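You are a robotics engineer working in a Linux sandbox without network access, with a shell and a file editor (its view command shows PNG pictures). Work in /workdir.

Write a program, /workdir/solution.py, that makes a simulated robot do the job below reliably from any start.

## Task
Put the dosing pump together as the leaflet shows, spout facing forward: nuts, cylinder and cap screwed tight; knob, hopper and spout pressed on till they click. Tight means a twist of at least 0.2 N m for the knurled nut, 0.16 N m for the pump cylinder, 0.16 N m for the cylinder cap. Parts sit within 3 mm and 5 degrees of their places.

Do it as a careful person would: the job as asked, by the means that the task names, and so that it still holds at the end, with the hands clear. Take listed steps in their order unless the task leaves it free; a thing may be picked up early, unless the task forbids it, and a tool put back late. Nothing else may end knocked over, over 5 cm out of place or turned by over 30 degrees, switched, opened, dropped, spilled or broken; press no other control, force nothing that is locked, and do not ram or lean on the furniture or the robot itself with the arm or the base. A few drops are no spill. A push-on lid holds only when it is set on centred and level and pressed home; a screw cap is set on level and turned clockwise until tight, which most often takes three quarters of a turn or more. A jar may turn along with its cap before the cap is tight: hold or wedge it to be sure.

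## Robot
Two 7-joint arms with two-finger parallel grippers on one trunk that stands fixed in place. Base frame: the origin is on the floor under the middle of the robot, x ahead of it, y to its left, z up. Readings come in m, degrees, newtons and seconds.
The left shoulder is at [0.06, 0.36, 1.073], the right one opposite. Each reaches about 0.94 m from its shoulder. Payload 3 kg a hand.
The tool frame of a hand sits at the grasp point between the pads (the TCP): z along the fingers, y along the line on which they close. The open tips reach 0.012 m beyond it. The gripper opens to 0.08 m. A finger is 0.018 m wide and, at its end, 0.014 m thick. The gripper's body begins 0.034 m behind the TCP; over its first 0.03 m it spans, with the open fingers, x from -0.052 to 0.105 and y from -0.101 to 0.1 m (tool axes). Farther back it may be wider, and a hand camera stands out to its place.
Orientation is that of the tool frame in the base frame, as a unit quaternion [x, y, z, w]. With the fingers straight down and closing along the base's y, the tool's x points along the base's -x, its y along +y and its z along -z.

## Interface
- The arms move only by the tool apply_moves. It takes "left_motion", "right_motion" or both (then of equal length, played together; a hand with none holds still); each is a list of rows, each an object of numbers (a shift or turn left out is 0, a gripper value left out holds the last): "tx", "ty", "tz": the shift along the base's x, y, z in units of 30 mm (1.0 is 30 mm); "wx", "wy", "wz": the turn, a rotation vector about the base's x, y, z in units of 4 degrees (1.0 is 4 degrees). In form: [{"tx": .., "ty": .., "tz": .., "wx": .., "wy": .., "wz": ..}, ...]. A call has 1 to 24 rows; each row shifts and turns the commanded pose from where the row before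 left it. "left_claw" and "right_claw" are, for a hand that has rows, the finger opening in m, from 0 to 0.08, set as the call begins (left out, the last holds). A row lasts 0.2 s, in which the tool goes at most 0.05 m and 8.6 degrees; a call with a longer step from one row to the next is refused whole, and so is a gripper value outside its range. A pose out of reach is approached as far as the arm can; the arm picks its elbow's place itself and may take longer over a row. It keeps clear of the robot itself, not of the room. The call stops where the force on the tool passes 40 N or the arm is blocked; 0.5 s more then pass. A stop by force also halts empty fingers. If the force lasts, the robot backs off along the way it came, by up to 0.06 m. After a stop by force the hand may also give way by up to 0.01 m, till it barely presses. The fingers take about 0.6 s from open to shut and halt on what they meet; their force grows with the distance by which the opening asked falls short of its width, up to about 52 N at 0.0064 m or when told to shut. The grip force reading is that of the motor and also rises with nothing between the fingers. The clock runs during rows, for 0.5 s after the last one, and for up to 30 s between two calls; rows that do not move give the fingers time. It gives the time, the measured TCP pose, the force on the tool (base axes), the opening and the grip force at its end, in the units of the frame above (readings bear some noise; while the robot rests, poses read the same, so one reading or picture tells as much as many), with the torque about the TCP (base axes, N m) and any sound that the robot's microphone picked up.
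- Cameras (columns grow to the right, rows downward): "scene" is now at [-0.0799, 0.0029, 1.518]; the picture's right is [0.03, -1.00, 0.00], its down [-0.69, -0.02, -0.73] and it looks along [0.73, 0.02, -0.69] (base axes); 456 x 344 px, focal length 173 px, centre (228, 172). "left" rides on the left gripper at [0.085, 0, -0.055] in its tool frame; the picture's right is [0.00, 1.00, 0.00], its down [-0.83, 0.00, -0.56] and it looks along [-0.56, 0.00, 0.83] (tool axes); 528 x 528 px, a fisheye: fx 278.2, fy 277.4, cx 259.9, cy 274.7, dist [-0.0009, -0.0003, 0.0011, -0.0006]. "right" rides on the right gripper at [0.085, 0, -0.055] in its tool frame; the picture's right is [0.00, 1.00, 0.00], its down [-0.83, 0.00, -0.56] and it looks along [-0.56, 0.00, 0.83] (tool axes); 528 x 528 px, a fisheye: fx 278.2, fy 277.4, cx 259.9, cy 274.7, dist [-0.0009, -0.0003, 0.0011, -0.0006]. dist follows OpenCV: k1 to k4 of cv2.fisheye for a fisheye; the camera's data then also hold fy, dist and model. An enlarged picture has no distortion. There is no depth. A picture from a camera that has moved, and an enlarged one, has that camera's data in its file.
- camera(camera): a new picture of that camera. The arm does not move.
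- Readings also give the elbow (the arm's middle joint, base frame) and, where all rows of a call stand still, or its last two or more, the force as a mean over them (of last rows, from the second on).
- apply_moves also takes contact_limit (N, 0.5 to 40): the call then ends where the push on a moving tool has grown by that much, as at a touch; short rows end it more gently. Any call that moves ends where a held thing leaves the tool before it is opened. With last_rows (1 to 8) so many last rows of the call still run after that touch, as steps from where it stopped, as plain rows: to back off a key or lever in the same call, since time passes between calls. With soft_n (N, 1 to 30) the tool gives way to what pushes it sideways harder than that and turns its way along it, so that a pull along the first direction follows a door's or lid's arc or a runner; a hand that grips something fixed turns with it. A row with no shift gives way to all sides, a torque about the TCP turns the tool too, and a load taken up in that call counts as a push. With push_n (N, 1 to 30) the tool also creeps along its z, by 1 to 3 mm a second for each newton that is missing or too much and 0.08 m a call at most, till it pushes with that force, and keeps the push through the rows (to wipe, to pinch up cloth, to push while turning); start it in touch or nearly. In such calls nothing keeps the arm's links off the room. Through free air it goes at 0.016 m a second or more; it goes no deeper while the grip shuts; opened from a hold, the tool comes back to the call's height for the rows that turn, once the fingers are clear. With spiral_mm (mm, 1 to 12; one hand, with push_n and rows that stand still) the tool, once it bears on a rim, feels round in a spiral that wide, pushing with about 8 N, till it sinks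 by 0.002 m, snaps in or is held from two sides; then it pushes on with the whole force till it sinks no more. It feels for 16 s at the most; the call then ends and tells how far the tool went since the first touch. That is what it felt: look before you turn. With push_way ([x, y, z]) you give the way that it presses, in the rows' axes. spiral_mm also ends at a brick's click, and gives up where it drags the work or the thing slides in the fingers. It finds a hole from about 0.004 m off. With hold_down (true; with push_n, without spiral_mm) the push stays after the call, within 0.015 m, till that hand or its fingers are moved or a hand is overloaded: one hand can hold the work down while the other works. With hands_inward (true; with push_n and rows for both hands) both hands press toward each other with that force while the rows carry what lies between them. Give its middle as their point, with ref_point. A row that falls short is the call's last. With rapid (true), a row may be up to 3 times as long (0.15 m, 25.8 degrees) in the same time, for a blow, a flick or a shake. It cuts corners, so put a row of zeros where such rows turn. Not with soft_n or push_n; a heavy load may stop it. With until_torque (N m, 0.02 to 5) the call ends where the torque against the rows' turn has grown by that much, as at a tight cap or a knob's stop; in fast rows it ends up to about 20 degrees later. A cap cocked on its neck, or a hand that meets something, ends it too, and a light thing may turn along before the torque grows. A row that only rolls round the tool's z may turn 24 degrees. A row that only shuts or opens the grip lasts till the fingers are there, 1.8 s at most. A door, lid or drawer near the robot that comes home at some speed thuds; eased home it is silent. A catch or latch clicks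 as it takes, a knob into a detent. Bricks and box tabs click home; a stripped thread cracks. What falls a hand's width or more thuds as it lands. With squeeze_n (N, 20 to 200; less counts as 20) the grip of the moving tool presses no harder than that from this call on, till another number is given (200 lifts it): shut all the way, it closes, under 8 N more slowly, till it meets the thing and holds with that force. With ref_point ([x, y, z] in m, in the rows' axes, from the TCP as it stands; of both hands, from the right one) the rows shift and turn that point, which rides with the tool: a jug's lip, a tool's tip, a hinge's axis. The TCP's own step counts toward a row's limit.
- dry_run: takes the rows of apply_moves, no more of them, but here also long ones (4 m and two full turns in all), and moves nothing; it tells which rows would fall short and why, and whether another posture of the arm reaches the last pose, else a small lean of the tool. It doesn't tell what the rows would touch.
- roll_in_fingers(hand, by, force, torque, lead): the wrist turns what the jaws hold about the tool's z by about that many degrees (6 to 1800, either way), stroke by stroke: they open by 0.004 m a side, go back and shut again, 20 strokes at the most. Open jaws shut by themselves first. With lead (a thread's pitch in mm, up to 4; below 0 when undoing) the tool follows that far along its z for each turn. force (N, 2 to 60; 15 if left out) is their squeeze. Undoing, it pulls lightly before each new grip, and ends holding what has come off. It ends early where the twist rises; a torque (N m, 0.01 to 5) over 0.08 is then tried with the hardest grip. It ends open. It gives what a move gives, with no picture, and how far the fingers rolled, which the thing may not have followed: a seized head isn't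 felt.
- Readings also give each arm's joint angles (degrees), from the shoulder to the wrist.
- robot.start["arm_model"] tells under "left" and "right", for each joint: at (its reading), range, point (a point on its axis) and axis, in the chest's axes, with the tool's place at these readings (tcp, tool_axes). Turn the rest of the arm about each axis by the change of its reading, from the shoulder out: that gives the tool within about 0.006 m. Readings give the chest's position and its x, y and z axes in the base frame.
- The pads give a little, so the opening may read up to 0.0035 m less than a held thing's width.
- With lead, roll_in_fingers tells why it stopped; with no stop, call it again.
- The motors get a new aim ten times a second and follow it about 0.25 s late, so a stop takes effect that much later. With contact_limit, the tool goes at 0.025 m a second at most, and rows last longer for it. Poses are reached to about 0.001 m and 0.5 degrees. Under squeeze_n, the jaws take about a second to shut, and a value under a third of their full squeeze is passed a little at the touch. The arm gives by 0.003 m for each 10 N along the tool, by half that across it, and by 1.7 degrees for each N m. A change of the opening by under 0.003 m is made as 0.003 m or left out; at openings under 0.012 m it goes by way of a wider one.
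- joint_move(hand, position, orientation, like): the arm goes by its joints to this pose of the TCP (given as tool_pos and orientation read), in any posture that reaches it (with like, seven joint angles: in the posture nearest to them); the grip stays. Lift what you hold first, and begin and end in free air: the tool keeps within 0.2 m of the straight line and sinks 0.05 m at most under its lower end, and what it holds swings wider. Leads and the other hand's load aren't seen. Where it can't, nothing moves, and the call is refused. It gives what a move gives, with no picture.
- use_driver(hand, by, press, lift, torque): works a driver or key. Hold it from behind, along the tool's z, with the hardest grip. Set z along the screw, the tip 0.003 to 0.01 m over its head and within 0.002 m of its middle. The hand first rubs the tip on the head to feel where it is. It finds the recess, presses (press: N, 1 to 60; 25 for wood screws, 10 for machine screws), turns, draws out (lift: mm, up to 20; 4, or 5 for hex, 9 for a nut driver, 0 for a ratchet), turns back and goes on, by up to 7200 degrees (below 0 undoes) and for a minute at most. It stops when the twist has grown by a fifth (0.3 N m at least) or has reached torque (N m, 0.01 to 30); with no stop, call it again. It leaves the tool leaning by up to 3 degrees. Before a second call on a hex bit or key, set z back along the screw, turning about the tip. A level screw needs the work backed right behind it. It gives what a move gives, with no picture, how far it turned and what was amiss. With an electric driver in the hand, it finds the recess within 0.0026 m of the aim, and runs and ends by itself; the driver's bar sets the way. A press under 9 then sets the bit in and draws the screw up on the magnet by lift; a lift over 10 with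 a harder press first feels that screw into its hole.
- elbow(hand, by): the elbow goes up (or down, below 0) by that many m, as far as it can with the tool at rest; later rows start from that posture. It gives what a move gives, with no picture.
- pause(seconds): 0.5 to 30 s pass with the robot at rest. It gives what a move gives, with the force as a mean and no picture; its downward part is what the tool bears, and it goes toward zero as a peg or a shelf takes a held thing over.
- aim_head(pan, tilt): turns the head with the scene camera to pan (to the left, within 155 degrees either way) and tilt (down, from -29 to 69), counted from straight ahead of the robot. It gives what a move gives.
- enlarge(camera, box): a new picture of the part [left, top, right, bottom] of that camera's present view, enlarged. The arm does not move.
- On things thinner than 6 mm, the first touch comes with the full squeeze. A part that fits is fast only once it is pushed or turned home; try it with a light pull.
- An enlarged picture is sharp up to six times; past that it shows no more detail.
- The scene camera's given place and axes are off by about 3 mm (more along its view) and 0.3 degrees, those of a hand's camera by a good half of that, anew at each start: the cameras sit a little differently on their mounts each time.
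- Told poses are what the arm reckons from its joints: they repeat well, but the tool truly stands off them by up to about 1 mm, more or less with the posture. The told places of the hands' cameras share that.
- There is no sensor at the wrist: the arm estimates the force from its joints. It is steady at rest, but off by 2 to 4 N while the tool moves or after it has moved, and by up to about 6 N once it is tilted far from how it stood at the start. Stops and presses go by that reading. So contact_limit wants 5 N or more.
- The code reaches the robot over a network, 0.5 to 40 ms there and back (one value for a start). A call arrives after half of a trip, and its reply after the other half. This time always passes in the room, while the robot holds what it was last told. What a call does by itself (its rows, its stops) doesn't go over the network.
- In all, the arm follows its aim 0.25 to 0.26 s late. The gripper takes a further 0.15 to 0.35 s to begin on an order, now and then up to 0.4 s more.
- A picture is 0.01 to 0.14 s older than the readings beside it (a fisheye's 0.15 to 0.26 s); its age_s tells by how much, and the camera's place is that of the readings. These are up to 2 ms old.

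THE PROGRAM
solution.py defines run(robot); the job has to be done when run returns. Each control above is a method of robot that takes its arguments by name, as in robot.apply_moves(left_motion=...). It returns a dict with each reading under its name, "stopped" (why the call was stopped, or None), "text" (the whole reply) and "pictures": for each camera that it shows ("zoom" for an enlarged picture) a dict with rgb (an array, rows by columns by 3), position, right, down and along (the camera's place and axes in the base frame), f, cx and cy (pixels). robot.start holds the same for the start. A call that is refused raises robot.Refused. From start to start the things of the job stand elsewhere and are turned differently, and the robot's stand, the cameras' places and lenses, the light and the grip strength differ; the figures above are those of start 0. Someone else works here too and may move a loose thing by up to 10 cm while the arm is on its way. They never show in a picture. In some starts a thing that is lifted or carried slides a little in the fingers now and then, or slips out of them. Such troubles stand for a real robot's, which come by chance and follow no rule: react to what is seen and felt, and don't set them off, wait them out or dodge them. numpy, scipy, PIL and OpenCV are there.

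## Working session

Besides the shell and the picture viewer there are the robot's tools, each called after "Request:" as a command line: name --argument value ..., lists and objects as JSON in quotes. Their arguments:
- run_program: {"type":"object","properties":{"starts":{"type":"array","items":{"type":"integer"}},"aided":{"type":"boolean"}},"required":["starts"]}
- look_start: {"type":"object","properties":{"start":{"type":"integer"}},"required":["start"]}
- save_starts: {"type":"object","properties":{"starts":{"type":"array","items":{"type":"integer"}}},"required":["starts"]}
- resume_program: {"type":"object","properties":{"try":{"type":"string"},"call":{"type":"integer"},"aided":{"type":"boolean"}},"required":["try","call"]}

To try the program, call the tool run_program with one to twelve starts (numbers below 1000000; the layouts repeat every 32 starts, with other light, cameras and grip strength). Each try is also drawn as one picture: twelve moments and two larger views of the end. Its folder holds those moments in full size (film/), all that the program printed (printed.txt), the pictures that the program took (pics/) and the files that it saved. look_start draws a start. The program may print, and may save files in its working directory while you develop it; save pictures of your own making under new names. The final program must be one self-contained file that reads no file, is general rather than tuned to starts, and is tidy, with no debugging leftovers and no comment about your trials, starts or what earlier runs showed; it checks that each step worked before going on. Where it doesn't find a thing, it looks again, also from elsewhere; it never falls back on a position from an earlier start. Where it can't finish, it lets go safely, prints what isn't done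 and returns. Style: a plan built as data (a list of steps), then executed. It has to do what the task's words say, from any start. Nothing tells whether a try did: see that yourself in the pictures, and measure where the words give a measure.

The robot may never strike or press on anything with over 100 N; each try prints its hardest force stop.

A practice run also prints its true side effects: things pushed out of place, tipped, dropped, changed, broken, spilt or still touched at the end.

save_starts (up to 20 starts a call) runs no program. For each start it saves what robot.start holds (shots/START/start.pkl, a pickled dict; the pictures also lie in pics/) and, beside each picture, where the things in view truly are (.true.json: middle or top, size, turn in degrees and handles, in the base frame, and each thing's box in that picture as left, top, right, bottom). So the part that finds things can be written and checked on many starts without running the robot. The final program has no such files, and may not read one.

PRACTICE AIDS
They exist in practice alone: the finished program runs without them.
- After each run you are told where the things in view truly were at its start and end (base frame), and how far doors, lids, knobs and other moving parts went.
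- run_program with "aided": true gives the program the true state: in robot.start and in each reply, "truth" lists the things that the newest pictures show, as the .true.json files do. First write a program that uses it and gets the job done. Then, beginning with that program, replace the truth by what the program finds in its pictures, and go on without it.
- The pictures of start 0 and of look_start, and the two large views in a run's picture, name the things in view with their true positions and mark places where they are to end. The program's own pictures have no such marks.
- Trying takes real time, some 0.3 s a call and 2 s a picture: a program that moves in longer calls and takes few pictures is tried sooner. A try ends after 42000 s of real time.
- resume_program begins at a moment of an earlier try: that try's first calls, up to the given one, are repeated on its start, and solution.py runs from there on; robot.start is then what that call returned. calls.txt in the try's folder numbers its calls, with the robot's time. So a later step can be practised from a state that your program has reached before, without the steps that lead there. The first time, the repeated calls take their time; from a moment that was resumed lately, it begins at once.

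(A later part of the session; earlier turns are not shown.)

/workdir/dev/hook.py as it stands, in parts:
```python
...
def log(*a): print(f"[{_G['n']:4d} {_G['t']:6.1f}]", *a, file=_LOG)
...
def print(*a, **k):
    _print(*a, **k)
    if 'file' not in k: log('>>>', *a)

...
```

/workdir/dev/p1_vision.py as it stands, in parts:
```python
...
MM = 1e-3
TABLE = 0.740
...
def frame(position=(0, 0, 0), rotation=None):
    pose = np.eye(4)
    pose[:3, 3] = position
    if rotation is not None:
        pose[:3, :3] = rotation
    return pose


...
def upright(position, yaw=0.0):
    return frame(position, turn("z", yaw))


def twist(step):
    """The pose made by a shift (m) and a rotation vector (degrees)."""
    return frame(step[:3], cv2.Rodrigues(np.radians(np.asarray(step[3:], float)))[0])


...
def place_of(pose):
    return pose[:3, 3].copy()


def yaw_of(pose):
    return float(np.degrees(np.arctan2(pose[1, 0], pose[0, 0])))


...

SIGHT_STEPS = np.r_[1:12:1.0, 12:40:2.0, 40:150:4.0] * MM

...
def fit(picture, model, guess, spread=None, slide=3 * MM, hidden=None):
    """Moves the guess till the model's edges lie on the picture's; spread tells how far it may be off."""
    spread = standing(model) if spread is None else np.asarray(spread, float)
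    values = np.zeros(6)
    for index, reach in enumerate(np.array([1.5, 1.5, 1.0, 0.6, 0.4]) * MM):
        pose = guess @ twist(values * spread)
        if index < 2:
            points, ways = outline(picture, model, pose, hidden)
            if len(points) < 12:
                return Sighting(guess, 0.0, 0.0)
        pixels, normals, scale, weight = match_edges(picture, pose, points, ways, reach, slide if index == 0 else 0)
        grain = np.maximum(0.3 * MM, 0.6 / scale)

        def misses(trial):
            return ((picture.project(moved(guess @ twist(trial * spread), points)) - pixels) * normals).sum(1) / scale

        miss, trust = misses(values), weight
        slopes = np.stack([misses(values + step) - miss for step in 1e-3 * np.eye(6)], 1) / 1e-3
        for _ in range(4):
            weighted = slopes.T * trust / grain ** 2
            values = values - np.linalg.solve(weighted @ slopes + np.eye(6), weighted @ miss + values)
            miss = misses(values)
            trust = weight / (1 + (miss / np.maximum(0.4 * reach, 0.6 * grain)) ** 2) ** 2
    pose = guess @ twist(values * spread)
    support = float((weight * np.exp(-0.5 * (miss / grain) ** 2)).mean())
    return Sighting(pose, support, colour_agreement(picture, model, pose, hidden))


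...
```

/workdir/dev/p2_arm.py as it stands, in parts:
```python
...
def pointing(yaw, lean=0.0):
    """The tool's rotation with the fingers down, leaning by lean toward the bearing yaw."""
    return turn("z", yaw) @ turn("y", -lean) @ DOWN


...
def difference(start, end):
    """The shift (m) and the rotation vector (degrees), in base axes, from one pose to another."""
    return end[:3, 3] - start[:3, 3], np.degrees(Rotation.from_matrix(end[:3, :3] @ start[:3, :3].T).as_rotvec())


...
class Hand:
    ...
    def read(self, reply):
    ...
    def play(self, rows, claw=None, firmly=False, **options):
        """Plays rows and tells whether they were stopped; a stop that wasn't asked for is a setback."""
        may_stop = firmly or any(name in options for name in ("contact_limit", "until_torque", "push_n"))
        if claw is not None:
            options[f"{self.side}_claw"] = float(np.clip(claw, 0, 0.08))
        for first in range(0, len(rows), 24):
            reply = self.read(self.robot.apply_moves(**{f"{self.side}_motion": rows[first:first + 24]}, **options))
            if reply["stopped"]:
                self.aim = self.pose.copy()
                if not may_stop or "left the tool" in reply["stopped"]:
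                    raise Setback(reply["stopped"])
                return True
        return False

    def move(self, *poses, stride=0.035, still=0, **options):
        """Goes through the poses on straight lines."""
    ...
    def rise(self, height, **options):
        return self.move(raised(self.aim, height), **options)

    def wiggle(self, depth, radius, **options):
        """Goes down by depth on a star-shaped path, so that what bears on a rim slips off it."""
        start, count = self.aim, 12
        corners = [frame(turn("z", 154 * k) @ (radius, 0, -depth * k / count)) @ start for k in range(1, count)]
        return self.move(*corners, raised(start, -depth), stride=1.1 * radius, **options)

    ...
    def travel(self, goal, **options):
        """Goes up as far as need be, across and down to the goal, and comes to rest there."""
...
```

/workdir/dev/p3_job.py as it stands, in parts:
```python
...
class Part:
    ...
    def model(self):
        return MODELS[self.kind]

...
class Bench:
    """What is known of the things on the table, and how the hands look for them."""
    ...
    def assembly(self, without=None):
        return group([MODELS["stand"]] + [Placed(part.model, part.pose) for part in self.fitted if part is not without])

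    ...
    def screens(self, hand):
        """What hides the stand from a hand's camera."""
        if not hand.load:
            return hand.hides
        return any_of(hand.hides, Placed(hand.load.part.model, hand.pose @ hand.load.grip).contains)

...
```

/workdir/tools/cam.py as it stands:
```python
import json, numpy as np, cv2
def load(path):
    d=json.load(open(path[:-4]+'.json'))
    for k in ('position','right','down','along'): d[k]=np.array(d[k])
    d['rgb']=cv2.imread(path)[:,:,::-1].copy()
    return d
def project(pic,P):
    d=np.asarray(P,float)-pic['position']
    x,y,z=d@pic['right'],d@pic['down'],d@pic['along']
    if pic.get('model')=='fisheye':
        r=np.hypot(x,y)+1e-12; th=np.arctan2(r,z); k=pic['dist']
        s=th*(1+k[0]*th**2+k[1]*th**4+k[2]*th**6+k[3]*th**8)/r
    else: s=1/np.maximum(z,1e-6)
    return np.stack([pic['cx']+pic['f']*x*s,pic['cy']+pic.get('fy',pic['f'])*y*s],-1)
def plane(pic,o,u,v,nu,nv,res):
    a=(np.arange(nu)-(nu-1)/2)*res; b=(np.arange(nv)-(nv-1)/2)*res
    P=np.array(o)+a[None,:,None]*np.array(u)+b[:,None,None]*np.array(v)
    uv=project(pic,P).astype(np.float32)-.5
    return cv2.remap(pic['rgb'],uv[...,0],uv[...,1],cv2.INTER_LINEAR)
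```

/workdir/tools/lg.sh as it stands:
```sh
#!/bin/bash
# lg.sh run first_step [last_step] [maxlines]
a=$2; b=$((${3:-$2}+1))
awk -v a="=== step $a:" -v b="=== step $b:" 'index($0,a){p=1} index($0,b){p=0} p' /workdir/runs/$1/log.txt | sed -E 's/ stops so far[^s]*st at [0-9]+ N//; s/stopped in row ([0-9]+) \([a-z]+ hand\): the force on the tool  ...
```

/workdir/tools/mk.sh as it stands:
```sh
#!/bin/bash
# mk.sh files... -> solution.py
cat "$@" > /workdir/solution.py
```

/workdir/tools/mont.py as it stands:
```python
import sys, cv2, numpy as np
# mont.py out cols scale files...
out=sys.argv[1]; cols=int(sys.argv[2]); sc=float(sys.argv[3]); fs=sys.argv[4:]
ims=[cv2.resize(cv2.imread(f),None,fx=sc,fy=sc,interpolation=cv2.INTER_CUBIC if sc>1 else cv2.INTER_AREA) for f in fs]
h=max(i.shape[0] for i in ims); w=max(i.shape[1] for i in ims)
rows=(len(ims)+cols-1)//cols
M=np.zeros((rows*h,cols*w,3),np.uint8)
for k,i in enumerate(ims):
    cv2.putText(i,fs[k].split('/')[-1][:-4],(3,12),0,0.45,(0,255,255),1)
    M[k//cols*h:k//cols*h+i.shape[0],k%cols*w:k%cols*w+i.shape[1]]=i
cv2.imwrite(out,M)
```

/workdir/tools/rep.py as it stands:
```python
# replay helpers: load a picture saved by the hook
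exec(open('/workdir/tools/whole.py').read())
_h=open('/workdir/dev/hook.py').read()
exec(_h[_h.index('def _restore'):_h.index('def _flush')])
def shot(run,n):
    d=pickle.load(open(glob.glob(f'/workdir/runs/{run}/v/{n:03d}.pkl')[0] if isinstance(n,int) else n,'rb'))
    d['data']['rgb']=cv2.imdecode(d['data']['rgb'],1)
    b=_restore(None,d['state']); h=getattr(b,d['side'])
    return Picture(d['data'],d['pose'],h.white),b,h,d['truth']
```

```bash
cd /workdir && for s in 10 4; do grep -E "\] #|fit (stand|None)" runs/030_start$s/log.txt | tail -28 | sed -E 's/^\[ *([0-9]+) +[0-9.]+\] +/\1 /; s/, /,/g' | cut -c1-150; echo; done; W=150 tools/lg.sh 030_start9 1 1 12; W=150 tools/lg.sh 030_start6 2 2 40 | tail -8
```

```text
37 fit stand sup 0.74 col 0.00 at [657.5,-28.8,739.2] yaw 38.6 tilt 0.0 shift [2.1,1.0,-0.8] | err [0.5,0.2] z -0.8 yaw -0.4 tilt 0
37 fit stand sup 0.24 col 0.00 at [661.0,-22.8,739.9] yaw 35.6 tilt 0.0 shift [-14.3,-10.5,-0.1] | err [4.0,6.2] z -0.1 yaw -3.4 tilt 0
37 fit stand sup 0.33 col 0.00 at [642.7,-40.4,739.7] yaw 38.6 tilt 0.0 shift [7.3,6.9,-0.3] | err [-14.3,-11.4] z -0.3 yaw -0.4 tilt 0
37 fit stand sup 0.48 col 0.00 at [656.7,-28.1,742.9] yaw 38.2 tilt 0.0 shift [-1.2,1.7,-0.7] | err [-0.3,0.9] z 2.9 yaw -0.8 tilt 0
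47 fit stand sup 0.62 col 0.00 at [657.0,-27.6,740.0] yaw 39.0 tilt 0.0 shift [-0.5,1.2,-0.0] | err [-0.0,1.4] z -0.0 yaw -0.0 tilt 0
47 fit None sup 0.65 col 0.00 at [584.7,-86.5,819.0] yaw 39.0 tilt 0.0 shift [0.0,-0.4,0.0] 
49 # start 0 0 0 r2.2 off [0.4,0.1,4.3] yaw -0.09 tilt 0.1 F [-1.5,1.0,-4.0]
55 #   end stopped=False off [-0.7,0.2,-21.0] yaw -0.13 tilt 0.2 F [-0.7,1.1,-3.8]
56 # probe (2.5,0) off [0.9,-0.5,-20.7] yaw -0.13 tilt 0.2 F [-4.1,1.3,-5.6]
57 # probe (-2.5,0) off [-0.8,0.3,-20.8] yaw -0.28 tilt 0.1 F [2.4,1.3,-4.5]
58 # probe (0,2.5) off [-0.9,1.0,-21.3] yaw -0.04 tilt 0.2 F [-1.3,-2.3,-3.6]
59 # probe (0,-2.5) off [-0.7,-0.2,-20.4] yaw -0.1 tilt 0.4 F [-2.9,6.2,-4.7]
62 # probe (2.5,0) off [0.9,-0.7,-6.7] yaw -0.13 tilt 0.2 F [-3.6,1.4,-4.2]
63 # probe (-2.5,0) off [-1.2,0.3,-6.9] yaw -0.14 tilt 0.1 F [2.5,0.3,-4.0]
64 # probe (0,2.5) off [-1.1,1.0,-7.3] yaw -0.27 tilt 0.3 F [-1.0,-3.0,-2.3]
65 # probe (0,-2.5) off [-0.5,-0.6,-6.5] yaw -0.11 tilt 0.3 F [-0.9,6.1,-3.9]
68 # start 1.5 0 0 r2.2 off [1.1,-0.5,5.5] yaw -0.13 tilt 0.2 F [-1.9,1.3,-4.6]
74 #   end stopped=False off [-0.2,0.3,-21.0] yaw -0.13 tilt 0.2 F [-0.4,0.7,-3.6]
76 # start 0 -1.5 0 r2.2 off [-1.1,-2.0,5.6] yaw -0.14 tilt 0.1 F [-0.9,1.1,-3.8]
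82 #   end stopped=False off [-0.9,-1.0,-12.9] yaw -0.1 tilt 0.3 F [3.7,-0.5,10.7]
84 # start 0 0 0.6 r2.2 off [-1.8,-0.9,5.0] yaw 0.34 tilt 0.2 F [-0.6,0.6,-4.4]
90 #   end stopped=False off [-1.0,0.3,-12.7] yaw 0.45 tilt 0.2 F [6.2,-4.1,10.8]
92 # start -1.5 1.5 0 r2.2 off [-4.4,0.5,5.2] yaw -0.02 tilt 0.1 F [-0.7,1.0,-4.4]
98 #   end stopped=False off [-5.3,3.1,-0.9] yaw 0.13 tilt 0.3 F [2.5,-5.3,32.7]
100 # start -1 -1 -0.3 r1.5 off [-4.4,-1.9,5.3] yaw -0.49 tilt 0.1 F [-1.0,2.0,-4.7]
106 #   end stopped=False off [-5.1,-0.2,-0.8] yaw -0.46 tilt 0.3 F [2.5,-9.3,33.1]
108 # start 0 2.5 0 r2.2 off [-3.2,2.2,5.2] yaw -0.01 tilt 0.2 F [-0.8,1.3,-5.0]
114 #   end stopped=False off [-4.3,4.8,-0.8] yaw 0.1 tilt 0.4 F [2.5,-3.6,30.1]

36 fit stand sup 0.66 col 0.00 at [655.5,3.9,739.5] yaw -178.8 tilt 0.0 shift [1.6,-0.5,-0.5] | err [-0.5,-3.1] z -0.5 yaw -0.8 tilt 0
36 fit stand sup 0.24 col 0.00 at [683.3,3.7,739.8] yaw -178.9 tilt 0.0 shift [4.4,1.8,-0.2] | err [27.3,-3.3] z -0.2 yaw -0.9 tilt 0
36 fit stand sup 0.24 col 0.00 at [636.0,1.5,740.0] yaw 179.7 tilt 0.0 shift [7.0,-0.3,0.0] | err [-20.0,-5.5] z 0.0 yaw -2.3 tilt 0
36 fit stand sup 0.19 col 0.00 at [626.1,-55.1,751.0] yaw 132.4 tilt 0.0 shift [4.6,8.0,0.1] | err [-29.9,-62.1] z 11.0 yaw -49.6 tilt 0
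45 fit stand sup 0.55 col 0.00 at [655.7,7.6,740.0] yaw -178.6 tilt 0.0 shift [0.2,3.7,-0.0] | err [-0.3,0.6] z -0.0 yaw -0.6 tilt 0
45 fit None sup 0.60 col 0.00 at [562.6,4.9,819.0] yaw -178.6 tilt 0.0 shift [-0.1,-0.5,-0.0] 
47 # start 0 0 0 r2.2 off [0.2,-1.1,5.5] yaw 0.04 tilt 0.4 F [-3.0,0.7,-4.3]
53 #   end stopped=False off [0.8,-0.1,-20.4] yaw 0.05 tilt 0.3 F [0.6,0.3,-3.2]
54 # probe (2.5,0) off [0.8,-0.4,-20.7] yaw -0.06 tilt 0.1 F [-1.8,1.0,-3.9]
55 # probe (-2.5,0) off [-0.6,0.1,-19.7] yaw -0.05 tilt 0.5 F [2.2,1.8,-5.2]
56 # probe (0,2.5) off [0.2,0.1,-19.9] yaw -0.16 tilt 0.4 F [0.1,-1.7,-4.0]
57 # probe (0,-2.5) off [1.1,-1.5,-20.5] yaw -0.07 tilt 0.2 F [-1.7,3.5,-3.1]
60 # probe (2.5,0) off [1.3,-0.3,-6.7] yaw -0.06 tilt 0.1 F [-7.2,2.9,-3.2]
61 # probe (-2.5,0) off [-0.9,0.1,-5.8] yaw -0.05 tilt 0.5 F [4.1,-0.3,-5.6]
62 # probe (0,2.5) off [-0.3,0.3,-6.1] yaw -0.16 tilt 0.4 F [-0.5,-3.6,-5.0]
63 # probe (0,-2.5) off [0.9,-1.6,-6.4] yaw -0.07 tilt 0.3 F [-1.1,4.2,-4.6]
66 # start 1.5 0 0 r2.2 off [1.8,0.3,6.0] yaw 0.05 tilt 0.3 F [0.3,2.2,-5.8]
72 #   end stopped=False off [1.3,0.4,-13.2] yaw -0.04 tilt 0.0 F [-9.2,4.1,12.5]
74 # start 0 -1.5 0 r2.2 off [1.0,-0.6,5.7] yaw 0.08 tilt 0.4 F [-0.8,2.4,-2.8]
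80 #   end stopped=False off [0.9,-0.7,-20.2] yaw 0.06 tilt 0.0 F [-3.0,0.9,-2.9]
82 # start 0 0 0.6 r2.2 off [1.1,1.6,6.5] yaw 0.63 tilt 0.2 F [-1.0,1.2,-3.5]
88 #   end stopped=False off [1.0,0.2,-7.1] yaw 0.51 tilt 3.8 F [-15.6,7.7,25.1]
90 # start -1.5 1.5 0 r2.2 off [0.6,3.7,6.1] yaw 0.01 tilt 0.2 F [-0.1,2.1,-5.8]
96 #   end stopped=False off [2.1,2.1,-1.5] yaw 0.12 tilt 0.5 F [-9.4,5.8,30.4]
98 # start -1 -1 -0.3 r1.5 off [1.6,1.7,6.1] yaw 0.07 tilt 0.1 F [-2.1,2.5,-3.2]
104 #   end stopped=False off [-0.3,0.4,-18.9] yaw -0.14 tilt 3.5 F [0.3,-0.4,0.1]
106 # start 0 2.5 0 r2.2 off [1.9,3.9,6.4] yaw 0.22 tilt 0.3 F [0.4,0.5,-2.6]
112 #   end stopped=False off [4.6,2.6,-1.1] yaw 0.28 tilt 0.3 F [-9.5,3.7,31.0]

16 === step 1: bringing the stand within reach   cpu 10 wall 45
17 L r16 dt5.6 claw: 0.04 [672.5,28.8,859.8] y-70 l0 q7 -38 F [-0.8,0.9,1.5] w39.9
p13 18 fit stand sup 0.22 at [764.6,23.8,740.0] yaw -4.1 tilt 0.0 shift [0.0,1.4,0.0] | err [-3.4,-1.2] z 0.0 yaw 1.9
18 >>> Setback in bringing the stand within reach: the stand is not where it was
18 >>> Not done: bringing the stand within reach
18 >>> Not done: trial
19 L r1 dt1.3 claw: 0.0519 [672.5,28.9,859.9] y-70 l0 q7 -38 F [-0.8,0.8,1.5] w52.1
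20 L r3 dt2.1 cl: 20 [672.9,29.2,889.9] y-70 l0 q7 -38 F [-0.9,0.9,0.5] w52.1
21 L r15 dt3.5 claw: 0.08 [725.2,23.1,1009.8] y-0 l-0 q7 26 F [-0.2,1.4,0.0] w79.9
p14 22 fit stand sup 0.40 at [764.8,21.8,739.8] yaw -3.8 tilt 0.0 shift [0.2,-3.2,-0.2] | err [-3.2,-3.2] z -0.2 yaw 2.2
22 fit stand sup 0.18 at [798.8,19.9,740.0] yaw -6.7 tilt 0.0 shift [9.2,-0.0,-0.0] | err [30.8,-5.1] z -0.0 yaw -0.7
22 fit stand sup 0.22 at [748.5,23.0,740.0] yaw -4.1 tilt 0.0 shift [8.9,-4.4,0.0] | err [-19.5,-2.0] z 0.0 yaw 1.9
52 L r3 dt1.2  [716.3,477.0,788.2] y-4 l-10 q7 -14 F [0.3,1.3,-6.2] w48.1
53 L r17 dt3.9  [652.8,77.7,859.1] y-4 l-10 q7 20 F [-0.7,0.1,-3.9] w48.1
p20 54 fit block sup 0.82 col 0.98 at [652.9,77.7,834.2] yaw 175.9 tilt 0.1 shift [-0.5,0.1,-1.1] | err [-0.1,-0.3] z -0.8 yaw -0.1
p21 55 fit stand sup 0.28 at [648.6,14.1,740.0] yaw 176.6 tilt 0.0 shift [-0.5,1.9,0.0] | err [-0.4,-0.9] z 0.0 yaw 2.6
55 >>> Setback in trial: the stand is not where it was
55 >>> Not done: trial
56 L r3 dt2.2 cl: 20 [652.8,77.9,889.1] y-4 l-10 q7 20 F [0.2,-0.3,-5.5] w48.1
56 end cpu 17 wall 179
```

```bash
cd /workdir && awk '$2>=66 && $2<=92' runs/030_start10/log.txt | grep -v -E "picture|fit " | sed -E "s/^\[ *([0-9]+) +[0-9.]+\] +/\1 /; s/, /,/g; s/[{}']//g; s/ apply//; s/contact_limit/cl/" | cut -c1-200; grep -E "^ *(7[5-9]|8[0-3])\b" runs/030_start10/calls.txt | cut -c1-300
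```

```text
66 L r1 dt0.8  [658.4,-27.1,836.6] y39 l-10 q7 59 ez1.23 F [2.0,-1.5,-4.3] w48.1
67 L r2 dt1.9 cl: 30 [659.5,-26.7,871.7] y39 l-10 q7 60 ez1.24 F [2.1,0.6,-4.0] w48.1
68 L r2 dt0.9  [656.4,-28.0,848.9] y39 l-10 q7 59 ez1.23 F [2.3,0.2,-4.6] w48.1
68 # start 1.5 0 0 r2.2 off [1.1,-0.5,5.5] yaw -0.13 tilt 0.2 F [-1.9,1.3,-4.6]
69 L r1 dt0.8  [656.8,-27.7,844.0] y39 l-10 q7 59 ez1.23 F [1.9,0.0,-4.3] w48.1
70 L r22 dt4.9 cl: 30 [656.5,-27.8,838.5] y39 l-10 q7 59 ez1.23 F [1.1,-2.1,-4.7] w48.1
71 L r1 dt0.8 cl: 30 [657.7,-27.8,832.9] y39 l-10 q7 59 ez1.22 F [1.5,-0.8,-3.9] w48.1
72 L r22 dt4.9 cl: 30 [656.7,-27.5,826.1] y39 l-10 q7 58 ez1.22 F [2.7,-1.5,-3.9] w48.1
73 L r1 dt0.8 cl: 16 [657.9,-27.8,822.6] y39 l-10 q7 58 ez1.22 F [0.8,-0.3,-3.6] w48.1
74 #   end stopped=False off [-0.2,0.3,-21.0] yaw -0.13 tilt 0.2 F [-0.4,0.7,-3.6]
75 L r2 dt2.0 cl: 30 [658.7,-26.7,857.8] y39 l-10 q7 59 ez1.23 F [1.4,0.5,-4.7] w48.1
76 L r2 dt0.9  [657.2,-25.5,849.2] y39 l-10 q7 59 ez1.23 F [1.4,-0.3,-3.8] w48.1
76 # start 0 -1.5 0 r2.2 off [-1.1,-2.0,5.6] yaw -0.14 tilt 0.1 F [-0.9,1.1,-3.8]
77 L r1 dt0.8  [657.0,-25.6,844.7] y39 l-10 q7 59 ez1.23 F [1.7,-0.2,-3.7] w48.1
78 L r22 dt4.9 cl: 30 [657.9,-26.5,838.9] y39 l-10 q7 58 ez1.23 F [3.4,-2.6,-4.2] w48.1
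79 L r1 dt0.8 cl: 30 [657.8,-26.5,833.3] y39 l-10 q7 58 ez1.22 F [3.1,-3.7,-4.5] w48.1
80 L r22 dt4.9 cl: 30 [657.7,-26.3,830.8] y39 l-10 q7 58 ez1.22 F [-0.3,-3.8,3.1] w48.1
81 L r1 dt0.8 cl: 16 [657.7,-26.3,830.8] y39 l-10 q7 58 ez1.22 F [-3.2,-2.0,10.7] w48.1
82 #   end stopped=False off [-0.9,-1.0,-12.9] yaw -0.1 tilt 0.3 F [3.7,-0.5,10.7]
83 L r2 dt2.3 cl: 30 [658.6,-24.3,865.8] y39 l-10 q7 59 ez1.24 F [0.8,-1.1,-4.4] w48.1
84 L r2 dt0.9  [658.5,-25.9,848.7] y39 l-10 q7 59 ez1.23 F [0.8,-0.1,-4.4] w48.1
84 # start 0 0 0.6 r2.2 off [-1.8,-0.9,5.0] yaw 0.34 tilt 0.2 F [-0.6,0.6,-4.4]
85 L r1 dt0.8  [658.6,-25.8,844.9] y39 l-10 q7 59 ez1.23 F [2.5,-0.6,-4.6] w48.1
86 L r22 dt4.9 cl: 30 [658.4,-27.0,839.0] y39 l-10 q7 59 ez1.23 F [-1.9,-4.6,-3.0] w48.1
87 L r1 dt0.8 cl: 30 [658.3,-26.8,833.6] y39 l-10 q7 59 ez1.22 F [-1.1,-4.4,-3.8] w48.1
88 L r22 dt4.9 cl: 30 [658.6,-27.3,831.0] y40 l-10 q7 59 ez1.22 F [-4.0,-2.5,3.5] w48.1
89 L r1 dt0.8 cl: 16 [658.6,-27.3,831.0] y40 l-10 q7 59 ez1.22 F [-7.4,-0.7,10.8] w48.1
90 #   end stopped=False off [-1.0,0.3,-12.7] yaw 0.45 tilt 0.2 F [6.2,-4.1,10.8]
91 L r2 dt2.4 cl: 30 [659.9,-24.9,866.0] y40 l-10 q7 60 ez1.24 F [1.6,-1.0,-5.5] w48.1
92 L r2 dt0.9  [661.4,-25.3,848.9] y39 l-10 q7 59 ez1.23 F [1.2,-0.3,-4.4] w48.1
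92 # start -1.5 1.5 0 r2.2 off [-4.4,0.5,5.2] yaw -0.02 tilt 0.1 F [-0.7,1.0,-4.4]
75 133.7 s apply_moves
76 134.6 s apply_moves
77 135.4 s apply_moves
78 140.3 s apply_moves
79 141.1 s apply_moves
80 146.0 s apply_moves
81 146.8 s apply_moves
82 146.8 s enlarge
83 149.1 s apply_moves
```

```bash
cd /workdir && cat > /tmp/q.py <<'EOF'
import numpy as np
r=2.2;depth=6;count=12
c=[np.array([r*np.cos(np.radians(154*k)),r*np.sin(np.radians(154*k)),-depth*k/count]) for k in range(1,count)]+[np.array([0,0,-depth])]
rows=[];p=np.zeros(3)
for q in c:
    n=max(1,int(np.ceil(np.linalg.norm(q-p)/(1.1*r)))); rows+=[(q-p)/n/30]*n; p=q
rows=np.array(rows);print(len(rows),rows.sum(0)*30)
for q in (.001,.002,.005,.01,.02,.025,.05): print(q,np.round((np.round(rows/q)*q).sum(0)*30,2))
print(np.round(rows*30,2))
EOF
python3 /tmp/q.py; ls runs/030_start10; head -c 600 runs/030_start10/calls.txt
```

```text
22 [-7.28583860e-16  8.32667268e-16 -6.00000000e+00]
0.001 [-0.    0.06 -5.82]
0.002 [-0.18 -0.06 -5.76]
0.005 [-0.15  0.3  -6.9 ]
0.01 [-0.3 -0.  -7.2]
0.02 [ 2.4 -0.  -1.2]
0.025 [-0.   1.5 -1.5]
0.05 [-1.5 -3.   0. ]
[[-1.98  0.96 -0.5 ]
 [ 1.67 -1.35 -0.25]
 [ 1.67 -1.35 -0.25]
 [-0.91  1.94 -0.25]
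 [-0.91  1.94 -0.25]
 [-0.04 -2.14 -0.25]
 [-0.04 -2.14 -0.25]
 [ 0.97  1.91 -0.25]
 [ 0.97  1.91 -0.25]
 [-1.71 -1.29 -0.25]
 [-1.71 -1.29 -0.25]
 [ 2.1   0.41 -0.25]
 [ 2.1   0.41 -0.25]
 [-2.07  0.55 -0.25]
 [-2.07  0.55 -0.25]
 [ 1.62 -1.41 -0.25]
 [ 1.62 -1.41 -0.25]
 [-0.84  1.97 -0.25]
 [-0.84  1.97 -0.25]
 [-0.11 -2.14 -0.25]
 [-0.11 -2.14 -0.25]
 [ 0.61  2.11 -0.5 ]]
calls.txt
film
film.png
log.txt
pics
printed.txt
s00.pkl
s01.pkl
s02.pkl
solution.py
v
1 3.0 s apply_moves
2 3.0 s camera
3 3.1 s enlarge
4 3.3 s camera
5 4.7 s enlarge
6 4.8 s enlarge
7 4.9 s enlarge
8 4.9 s enlarge
9 9.9 s apply_moves
10 14.0 s apply_moves
11 14.1 s camera
12 14.2 s enlarge
13 14.3 s camera
14 15.8 s camera
15 21.6 s apply_moves
16 21.7 s camera
17 27.1 s apply_moves
18 31.8 s apply_moves
19 31.9 s enlarge
20 34.9 s apply_moves
21 36.4 s apply_moves
22 43.7 s apply_moves
23 44.8 s apply_moves
24 47.2 s apply_moves
25 48.2 s apply_moves
26 51.9 s apply_moves
27 51.9 s camera
28 57.0 s apply_moves
29 57.0 s enlarge
30 60.0 s apply_moves
31 61.6 s apply_moves
32 
```

```bash
cd /workdir && cat > dev/x15.py <<'EOF'
def run(robot):
    b = Bench(robot); h = b.left
    home = frame((0.66, 0.0, 0.93), pointing(39, -10))
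    b.right.travel(frame((0.5, -0.42, 1.0), pointing(0)))
    h.travel(home); h.move(home, still=2)
    def e(tag=''):
        s, r = difference(h.aim, h.pose); return f"{tag}{np.round(s / MM, 1).tolist()}".replace(' ', '')
    print('start', e())
    for name, o in (('plain', {}), ('cl', dict(contact_limit=30))):
        out = []
        for i in range(3):
            h.wiggle(6 * MM, 2.2 * MM, **o); out.append(e('w')); h.move(home, **o); out.append(e('u'))
        print(name, 'wiggle', *out)
        out = []
        for i in range(4):
            h.rise(-20 * MM, **o); out.append(e('d')); h.move(home, **o); out.append(e('u'))
        print(name, 'updown', *out)
    out = []
    for d in ((1, 0), (1, 0), (-1, 0), (-1, 0), (0, 1), (0, 1), (0, -1), (0, -1), (0.5, 0), (0.5, 0), (0, .5), (0, .5)):
        h.move(frame(np.array([*d, 0]) * MM) @ h.aim, still=1); out.append(e(str(d)))
    print('small', *out)
    out = []
    for i in range(3): h.move(still=2); out.append(e())
    print('still', *out)
EOF
tools/mk.sh dev/p1_vision.py dev/p2_arm.py dev/p3_job.py dev/x15.py
```

```text
(no output)
```

Request:
run_program --starts '[9]' --aided true

```text
start 9: the program ran to its end; ended at 71 s after 46 calls; force stops 0; side effects: none; picture: runs/031_start9/film.png
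truly, at the start (base frame, m): pump stand middle [0.768, 0.025, 0.78], turned -6.0 degrees; valve block middle [0.684, 0.417, 0.76], turned 26.0 degrees; pump gasket middle [0.72, 0.345, 0.758], turned 26.0 degrees; valve cover middle [0.756, 0.272, 0.755], turned 26.0 degrees; valve seat middle [0.698, -0.208, 0.757], turned -84.0 degrees; valve ball middle [0.633, -0.215, 0.753], turned -84.0 degrees; valve seat middle [0.707, -0.284, 0.757], turned -84.0 degrees; valve ball middle [0.641, -0.291, 0.753], turned -84.0 degrees; pump piston middle [0.838, -0.269, 0.795], turned -84.0 degrees; knurled nut middle [0.65, -0.367, 0.754], turned -84.0 degrees; knurled nut middle [0.715, -0.359, 0.754], turned -84.0 degrees; pump cylinder middle [0.83, -0.194, 0.783], turned -84.0 degrees; cylinder cap middle [0.764, -0.201, 0.753], turned -84.0 degrees; piston knob middle [0.772, -0.276, 0.756], turned -84.0 degrees; pump hopper middle [0.846, -0.345, 0.791], turned -84.0 degrees; pump spout middle [0.778, -0.367, 0.767], turned 6.0 degrees
truly, at the end (base frame, m): pump stand middle [0.768, 0.025, 0.78], turned -6.0 degrees; valve block middle [0.684, 0.417, 0.76], turned 26.0 degrees; pump gasket middle [0.72, 0.345, 0.758], turned 26.0 degrees; valve cover middle [0.756, 0.272, 0.755], turned 26.0 degrees; valve seat middle [0.698, -0.208, 0.757], turned -84.0 degrees; valve ball middle [0.633, -0.215, 0.753], turned -84.0 degrees; valve seat middle [0.707, -0.284, 0.757], turned -84.0 degrees; valve ball middle [0.641, -0.291, 0.753], turned -84.0 degrees; pump piston middle [0.838, -0.269, 0.795], turned -84.0 degrees; knurled nut middle [0.65, -0.367, 0.754], turned -84.0 degrees; knurled nut middle [0.715, -0.359, 0.754], turned -84.0 degrees; pump cylinder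 middle [0.83, -0.194, 0.783], turned -84.0 degrees; cylinder cap middle [0.764, -0.201, 0.753], turned -84.0 degrees; piston knob middle [0.772, -0.276, 0.756], turned -84.0 degrees; pump hopper middle [0.846, -0.345, 0.791], turned -84.0 degrees; pump spout middle [0.778, -0.367, 0.767], turned 6.0 degrees
start [0.1,0.4,0.0]
plain wiggle w[0.7,1.0,-0.3] u[0.2,1.0,0.0] w[0.0,1.1,-0.4] u[0.4,1.1,-0.5] w[1.0,1.3,0.5] u[0.7,1.5,-0.5]
plain updown d[0.1,1.2,0.8] u[0.5,1.2,0.0] d[0.5,0.5,0.8] u[0.4,1.2,-0.6] d[0.8,0.9,0.4] u[0.4,1.4,-0.3] d[0.7,1.2,-0.2] u[0.4,1.4,0.0]
cl wiggle w[1.1,1.3,-0.6] u[1.0,1.3,0.2] w[1.3,1.9,0.0] u[1.2,1.9,-0.3] w[1.6,1.9,0.1] u[1.3,1.8,-0.1]
cl updown d[1.1,2.1,0.3] u[1.0,2.2,0.3] d[1.0,2.2,0.0] u[1.3,2.3,-0.1] d[0.8,2.7,0.0] u[1.1,2.1,0.2] d[1.0,1.9,-0.1] u[1.3,2.1,0.6]
small (1,0)[0.9,2.4,0.2] (1,0)[1.1,2.6,0.0] (-1,0)[1.3,2.4,0.2] (-1,0)[1.2,2.3,0.2] (0,1)[1.1,2.4,0.2] (0,1)[1.0,2.6,0.2] (0,-1)[1.2,2.4,0.4] (0,-1)[1.2,2.5,0.1] (0.5,0)[0.7,2.5,0.2] (0.5,0)[1.2,2.4,0.0] (0,0.5)[1.2,1.9,0.1] (0,0.5)[1.2,1.4,0.1]
still [1.2,1.4,0.1] [1.2,1.3,0.1] [1.2,1.4,0.1]
```

```bash
cd /workdir
cat tools/whole.py; cat > tools/t_stand.py <<'EOF'
exec(open('/workdir/tools/rep.py').read())
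import re
def stand_shots(pattern):
    out=[]
    for run in sorted(glob.glob('/workdir/runs/'+pattern)):
        pic=None
        for l in open(run+'/log.txt'):
            m=re.search(r'picture (\d+) (\w+) (\w+)',l)
            if m: pic=(int(m[1]),m[3])
            elif 'fit stand' in l and pic: out.append((run.split('/')[-1],*pic)); pic=None
    return out
if __name__=='__main__':
    rng=np.random.default_rng(0)
    shots=stand_shots('0[23][890]_start*'); rng.shuffle(shots)
    res={}
    t0=time.time()
    for run,n,kind in shots[:110]:
        p,b,h,tr=shot(run,int(n))
        t=[x for x in tr if 'stand' in x['name']]
        if not t: continue
        true=upright((*t[0]['centre'][:2],TABLE),t[0]['yaw'])
        hid=b.screens(h); A=b.assembly()
        sp=(5*MM,5*MM,.03*MM,.02,.02,2)
        ref=fit(p,A,true,sp,3*MM,hid); ref=fit(p,A,ref.pose,sp,0,hid)
        if ref.support<.42: continue
        for k in range(3):
            a=rng.uniform(0,7); g=upright(place_of(ref.pose)+3*MM*np.array([np.cos(a),np.sin(a),0]),yaw_of(ref.pose)+rng.choice([-2.2,2.2]))
            s=fit(p,A,g,sp,5*MM,hid)
            ok=s.support>ref.support-.05
            res.setdefault(kind+('F' if b.fitted else ''),[]).append(ok)
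    print({k:f'{sum(v)}/{len(v)}' for k,v in res.items()},round(time.time()-t0))
EOF
python3 tools/t_stand.py
```

```text
import sys,glob,time,os; sys.path.insert(0,'/workdir/tools')
from cam import load
from kin import things,pickle
for f in ('p1_vision','p2_arm','p3_job'): exec(compile(open(f'/workdir/dev/{f}.py').read(),f,'exec'))
np.set_printoptions(precision=3,suppress=True,linewidth=200)
def white(d):
    p=Picture(d,white=(1,1,1)); im,ok=p.plan(np.arange(.58,.9,.004),p.eye[1]+np.arange(-.3,.3,.004),TABLE)
    im=im[ok]; L=im.sum(1); return np.median(im[L>np.median(L)],0)
def true_pose(t):
    c=np.array(t['centre']); n=t['name'].split()[1]
    if n=='spout': c=c+turn('z',t['yaw'])@[0,0.0146,0]
    return upright([c[0],c[1],t['foot_top_z'][0] if n!='spout' else .745],t['yaw'] if MODELS[n].period else 0)
def draw(p,model,pose,im=None,hidden=None,k=1):
    if im is None: im=cv2.resize(np.clip(p.rgb*175,0,255).astype(np.uint8),None,fx=k,fy=k,interpolation=cv2.INTER_CUBIC)
    for q in p.project(moved(pose,outline(p,model,pose,hidden)[0])): cv2.circle(im,tuple(np.round((q+.5)*k-.5).astype(int).tolist()),1,(255,0,255),-1)
    return imTraceback (most recent call last):
  File "/workdir/tools/t_stand.py", line 14, in <module>
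    shots=stand_shots('0[23][890]_start*'); rng.shuffle(shots)
  File "/workdir/tools/t_stand.py", line 7, in stand_shots
    for l in open(run+'/log.txt'):
             ~~~~^^^^^^^^^^^^^^^^
FileNotFoundError: [Errno 2] No such file or directory: '/workdir/runs/020_start0/log.txt'
```

```bash
cd /workdir && sed -i "s/stand_shots('0\[23\]\[890\]_start\*')/stand_shots('02[89]_start*')+stand_shots('030_start*')/" tools/t_stand.py && python3 tools/t_stand.py && python3 - <<'EOF'
p='/workdir/dev/p1_vision.py'; s=open(p).read()
s=s.replace('''    for index, reach in enumerate(np.array([1.5, 1.5, 1.0, 0.6, 0.4]) * MM):
        pose = guess @ twist(values * spread)
        if index < 2:''','''    reaches = np.array([4.0, 3.0, 2.0] * (model.length > 0 and spread[5] > 1) + [1.5, 1.5, 1.0, 0.6, 0.4]) * MM
    for index, reach in enumerate(reaches):
        pose = guess @ twist(values * spread)
        if index in (0, len(reaches) - 4):''').replace("[4.0, 3.0, 2.0] * (model.length > 0 and spread[5] > 1)","[4.0, 3.0, 2.0] * int(model.length > 0 and spread[5] > 1)")
open(p,'w').write(s)
EOF
python3 tools/t_stand.py
```

```text
{'viewF': '33/45', 'closeup': '17/42', 'view': '6/39', 'closeupF': '88/105'} 26
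{'viewF': '37/45', 'closeup': '23/42', 'view': '23/39', 'closeupF': '101/105'} 31
```

```bash
cd /workdir && python3 - <<'EOF'
p='/workdir/dev/p1_vision.py'; s=open(p).read()
s=s.replace('''    reaches = np.array([4.0, 3.0, 2.0] * int(model.length > 0 and spread[5] > 1) + [1.5, 1.5, 1.0, 0.6, 0.4]) * MM
    for index, reach in enumerate(reaches):
        pose = guess @ twist(values * spread)
        if index in (0, len(reaches) - 4):''','''    for index, reach in enumerate(np.array(REACHES) * MM):
        pose = guess @ twist(values * spread)
        if index < 2:''').replace("SIGHT_STEPS = ","REACHES = (1.5, 1.5, 1.0, 0.6, 0.4)\nSIGHT_STEPS = ")
open(p,'w').write(s)
EOF
cat > /tmp/t2.py <<'EOF'
__name__='x'
exec(open('/workdir/tools/t_stand.py').read())
rng=np.random.default_rng(0)
shots=stand_shots('02[89]_start*')+stand_shots('030_start*'); rng.shuffle(shots)
res={}
for run,n,kind in shots[:110]:
    p,b,h,tr=shot(run,int(n))
    t=[x for x in tr if 'stand' in x['name']]
    if not t: continue
    true=upright((*t[0]['centre'][:2],TABLE),t[0]['yaw'])
    hid=b.screens(h); A=b.assembly()
    sp=(5*MM,5*MM,.03*MM,.02,.02,2)
    REACHES=(1.5,1.5,1,.6,.4)
    ref=fit(p,A,true,sp,3*MM,hid); ref=fit(p,A,ref.pose,sp,0,hid)
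    if ref.support<.42: continue
    for k in range(2):
        a=rng.uniform(0,7); g=upright(place_of(ref.pose)+4*MM*np.array([np.cos(a),np.sin(a),0]),yaw_of(ref.pose)+rng.uniform(-2.5,2.5))
        for name,REACHES,yaws in (('3',(1.5,1.5,1,.6,.4),(-1.6,0,1.6)),('3w',(2.5,1.5,1.5,1,.6,.4),(-1.6,0,1.6)),('5',(1.5,1.5,1,.6,.4),(-2,-1,0,1,2))):
            t0=time.time()
            s=max((fit(p,A,g@upright((0,0,0),y),sp,6*MM,hid) for y in yaws),key=lambda s:s.support)
            res.setdefault((name,kind+('F' if b.fitted else '')),[]).append((s.support>ref.support-.05,time.time()-t0))
for k,v in sorted(res.items()): print(k,f'{sum(x[0] for x in v)}/{len(v)}',round(np.mean([x[1] for x in v]),2))
EOF
python3 /tmp/t2.py
```

```text
('3', 'closeup') 27/28 0.1
('3', 'closeupF') 70/70 0.22
('3', 'view') 26/26 0.09
('3', 'viewF') 30/30 0.25
('3w', 'closeup') 28/28 0.1
('3w', 'closeupF') 70/70 0.23
('3w', 'view') 26/26 0.1
('3w', 'viewF') 30/30 0.26
('5', 'closeup') 28/28 0.16
('5', 'closeupF') 70/70 0.37
('5', 'view') 26/26 0.15
('5', 'viewF') 30/30 0.41
```

```bash
cd /workdir && W=170 tools/lg.sh 029_start7 14 14 60 | grep -E "fit knob|>>>" ; grep -h ">>> Setback" runs/028*/log.txt runs/029*/log.txt | sed -E 's/.*Setback in //; s/stopped in row.*hand\): //' | cut -c1-110 | sort | uniq -c | sort -rn | head -30; for s in 4 5 6 7 11 12; do grep -h "fit ball" runs/029_start$s/log.txt | awk -v s=$s '{print s, $0}' | grep -E "7[67][0-9]\.[0-9]\] yaw" | sed -E 's/\[ *[0-9]+ +[0-9.]+\] +//; s/yaw [-0-9.]+ tilt [0-9.]+ shift/sh/' | cut -c1-110; done
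```

```text
p70 269 fit knob sup 0.27 col 0.62 at [749.2,-173.9,745.0] yaw 0.0 tilt 0.0 shift [-1.5,-0.5,-0.0] | err [-6.8,3.1] z -0.0 yaw 0.0
269 >>> Setback in setting the knob in and pressing it on: the knob is not where it was
p75 280 fit knob sup 0.77 col 0.99 at [757.5,-176.8,745.0] yaw -0.0 tilt 0.0 shift [1.7,0.6,0.0] | err [1.5,0.2] z 0.0 yaw 0.0
280 fit knob sup 0.77 col 0.99 at [757.2,-176.8,745.0] yaw -0.0 tilt 0.0 shift [1.5,-0.3,0.0] | err [1.2,0.2] z 0.0 yaw 0.0
280 fit knob sup 0.89 col 0.92 at [756.8,-177.2,745.0] yaw 0.0 tilt 0.0 shift [0.1,0.3,0.0] | err [0.8,-0.2] z 0.0 yaw 0.0
280 fit knob sup 0.88 col 0.92 at [756.8,-177.2,745.0] yaw 0.0 tilt 0.0 shift [0.0,0.3,0.0] | err [0.8,-0.2] z 0.0 yaw 0.0
p76 282 fit knob sup 0.26 col 0.62 at [748.6,-173.7,745.0] yaw 0.0 tilt 0.0 shift [-1.1,-0.6,-0.0] | err [-7.4,3.3] z -0.0 yaw 0.0
282 >>> Setback in setting the knob in and pressing it on: the knob is not where it was
p81 293 fit knob sup 0.75 col 0.99 at [757.5,-177.1,745.0] yaw -0.0 tilt 0.0 shift [1.7,0.0,-0.0] | err [1.5,-0.1] z -0.0 yaw 0.0
293 fit knob sup 0.75 col 0.99 at [757.2,-177.0,745.0] yaw -0.0 tilt 0.0 shift [1.4,0.2,0.0] | err [1.2,-0.0] z 0.0 yaw 0.0
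293 fit knob sup 0.87 col 0.92 at [756.9,-177.3,745.0] yaw 0.0 tilt 0.0 shift [0.1,-0.1,0.0] | err [0.9,-0.3] z 0.0 yaw 0.0
293 fit knob sup 0.89 col 0.93 at [757.0,-177.3,745.0] yaw 0.0 tilt 0.0 shift [0.2,-0.1,0.0] | err [1.0,-0.3] z 0.0 yaw 0.0
p82 295 fit knob sup 0.25 col 0.62 at [748.9,-174.3,745.0] yaw 0.0 tilt 0.0 shift [-2.1,-0.0,-0.0] | err [-7.1,2.7] z 0.0 yaw 0.0
295 >>> Setback in setting the knob in and pressing it on: the knob is not where it was
295 >>> Done: setting the knob in and pressing it on
     15 setting the cover in: the fingers met something on the way to the cover
      9 setting the ball in on the IN side: the stand is not where it was
      6 setting the nut in on the IN side and screwing it tight: the stand is not where it was
      5 setting the seat in on the OUT side: the stand is not where it was
      4 setting the gasket in: the stand is nowhere to be seen
      4 setting the cover in: the stand is nowhere to be seen
      3 setting the seat in on the IN side: the stand is not where it was
      3 setting the knob in and pressing it on: the knob is not where it was
      3 setting the gasket in: the stand is not where it was
      3 setting the ball in on the OUT side: the stand is not where it was
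      3 setting the ball in on the OUT side: the force on the tool passed its limit at 40 N (the reading
      2 setting the cover in: the stand is not where it was
      2 setting the block in: the stand is not where it was
      2 setting the ball in on the OUT side: the ball is not where it was
      2 setting the ball in on the OUT side: no hand can take the ball to its place
      2 setting the ball in on the IN side: the force on the tool passed its limit at 40 N (the reading
      1 setting the seat in on the OUT side: the force on the tool passed its limit at 40 N (the reading
      1 setting the seat in on the IN side: the force on the tool passed its limit at 50 N (the reading
      1 setting the seat in on the IN side: the force on the tool passed its limit at 40 N (the reading
      1 setting the seat in on the IN side: the force on the tool passed its limit at 40 N (the readin
      1 setting the gasket in: the held thing left the tool; the commanded pose is now the measured one
      1 setting the cover in: the held thing left the tool; the commanded pose is now the measured one
      1 setting the ball in on the OUT side: the held thing left the tool; the commanded pose is now the measured one
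4 fit ball sup 0.60 col 0.58 at [710.2, 7.8, 771.2] sh [0.0, -0.9, -0.8] | err [-0.8, -1.3] z 0.2 yaw 0.0 tilt
4 fit ball sup 0.49 col 0.54 at [600.7, 4.2, 771.2] sh [-0.0, -0.8, -0.8] | err [-0.3, -0.9] z -0.8 yaw 0.0 ti
5 fit ball sup 0.44 col 0.52 at [731.1, -23.9, 771.3] sh [0.2, -0.8, -0.7] | err [0.1, -1.0] z -0.7 yaw 0.0 ti
5 fit ball sup 0.38 col 0.70 at [639.9, 37.2, 770.7] sh [0.2, -1.1, -1.3] | err [-0.1, -0.9] z -1.3 yaw 0.0 ti
6 fit ball sup 0.42 col 0.55 at [708.9, 15.1, 771.4] sh [-0.2, -0.6, -0.6] | err [-1.2, -1.0] z -0.6 yaw 0.0 t
6 fit ball sup 0.38 col 0.87 at [603.3, 45.7, 769.7] sh [0.2, -0.3, -2.3] | err [-0.7, -0.4] z -1.3 yaw 0.0 ti
7 fit ball sup 0.00 col 0.00 at [628.1, 141.9, 772.0] sh [0.0, 0.0, 0.0] | err [0.1, 0.9] z 2.0 yaw 0.0 tilt 1
7 fit ball sup 0.62 col 0.29 at [700.3, 58.5, 771.3] sh [-0.1, -0.8, -0.7] | err [-0.7, -0.6] z -0.7 yaw 0.0 t
11 fit ball sup 0.46 col 0.59 at [621.1, 120.1, 771.2] sh [-0.6, -0.5, -0.8] | err [-1.0, 0.1] z 1.2 yaw 0.0 t
11 fit ball sup 0.63 col 0.39 at [701.8, 44.3, 771.2] sh [-0.0, -0.8, -0.8] | err [-0.2, -0.8] z -0.8 yaw 0.0 
12 fit ball sup 0.38 col 0.46 at [681.8, 87.3, 771.4] sh [-0.5, -0.7, -0.6] | err [-1.2, -0.8] z 0.4 yaw 0.0 t
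12 fit ball sup 0.45 col 0.48 at [613.7, 173.3, 771.4] sh [-0.3, -0.7, -0.6] | err [-1.3, -0.7] z -0.6 yaw 0.0
```

```bash
cd /workdir && f() { grep -B3 "fit ball.* 77[0-2]\.[0-9]\] yaw\|fit ball.* 769\.[0-9]\] yaw" runs/029_start$1/log.txt | grep -o "picture [0-9]*" | awk -v s=$1 '{printf "runs/029_start%s/v/%03d.jpg ", s, $2}'; }; python3 tools/mont.py /tmp/a.png 4 0.5 runs/029_start7/v/070.jpg $(f 7) $(f 6) $(f 11) $(f 4 | cut -d' ' -f1)
```

```text
(no output)
```

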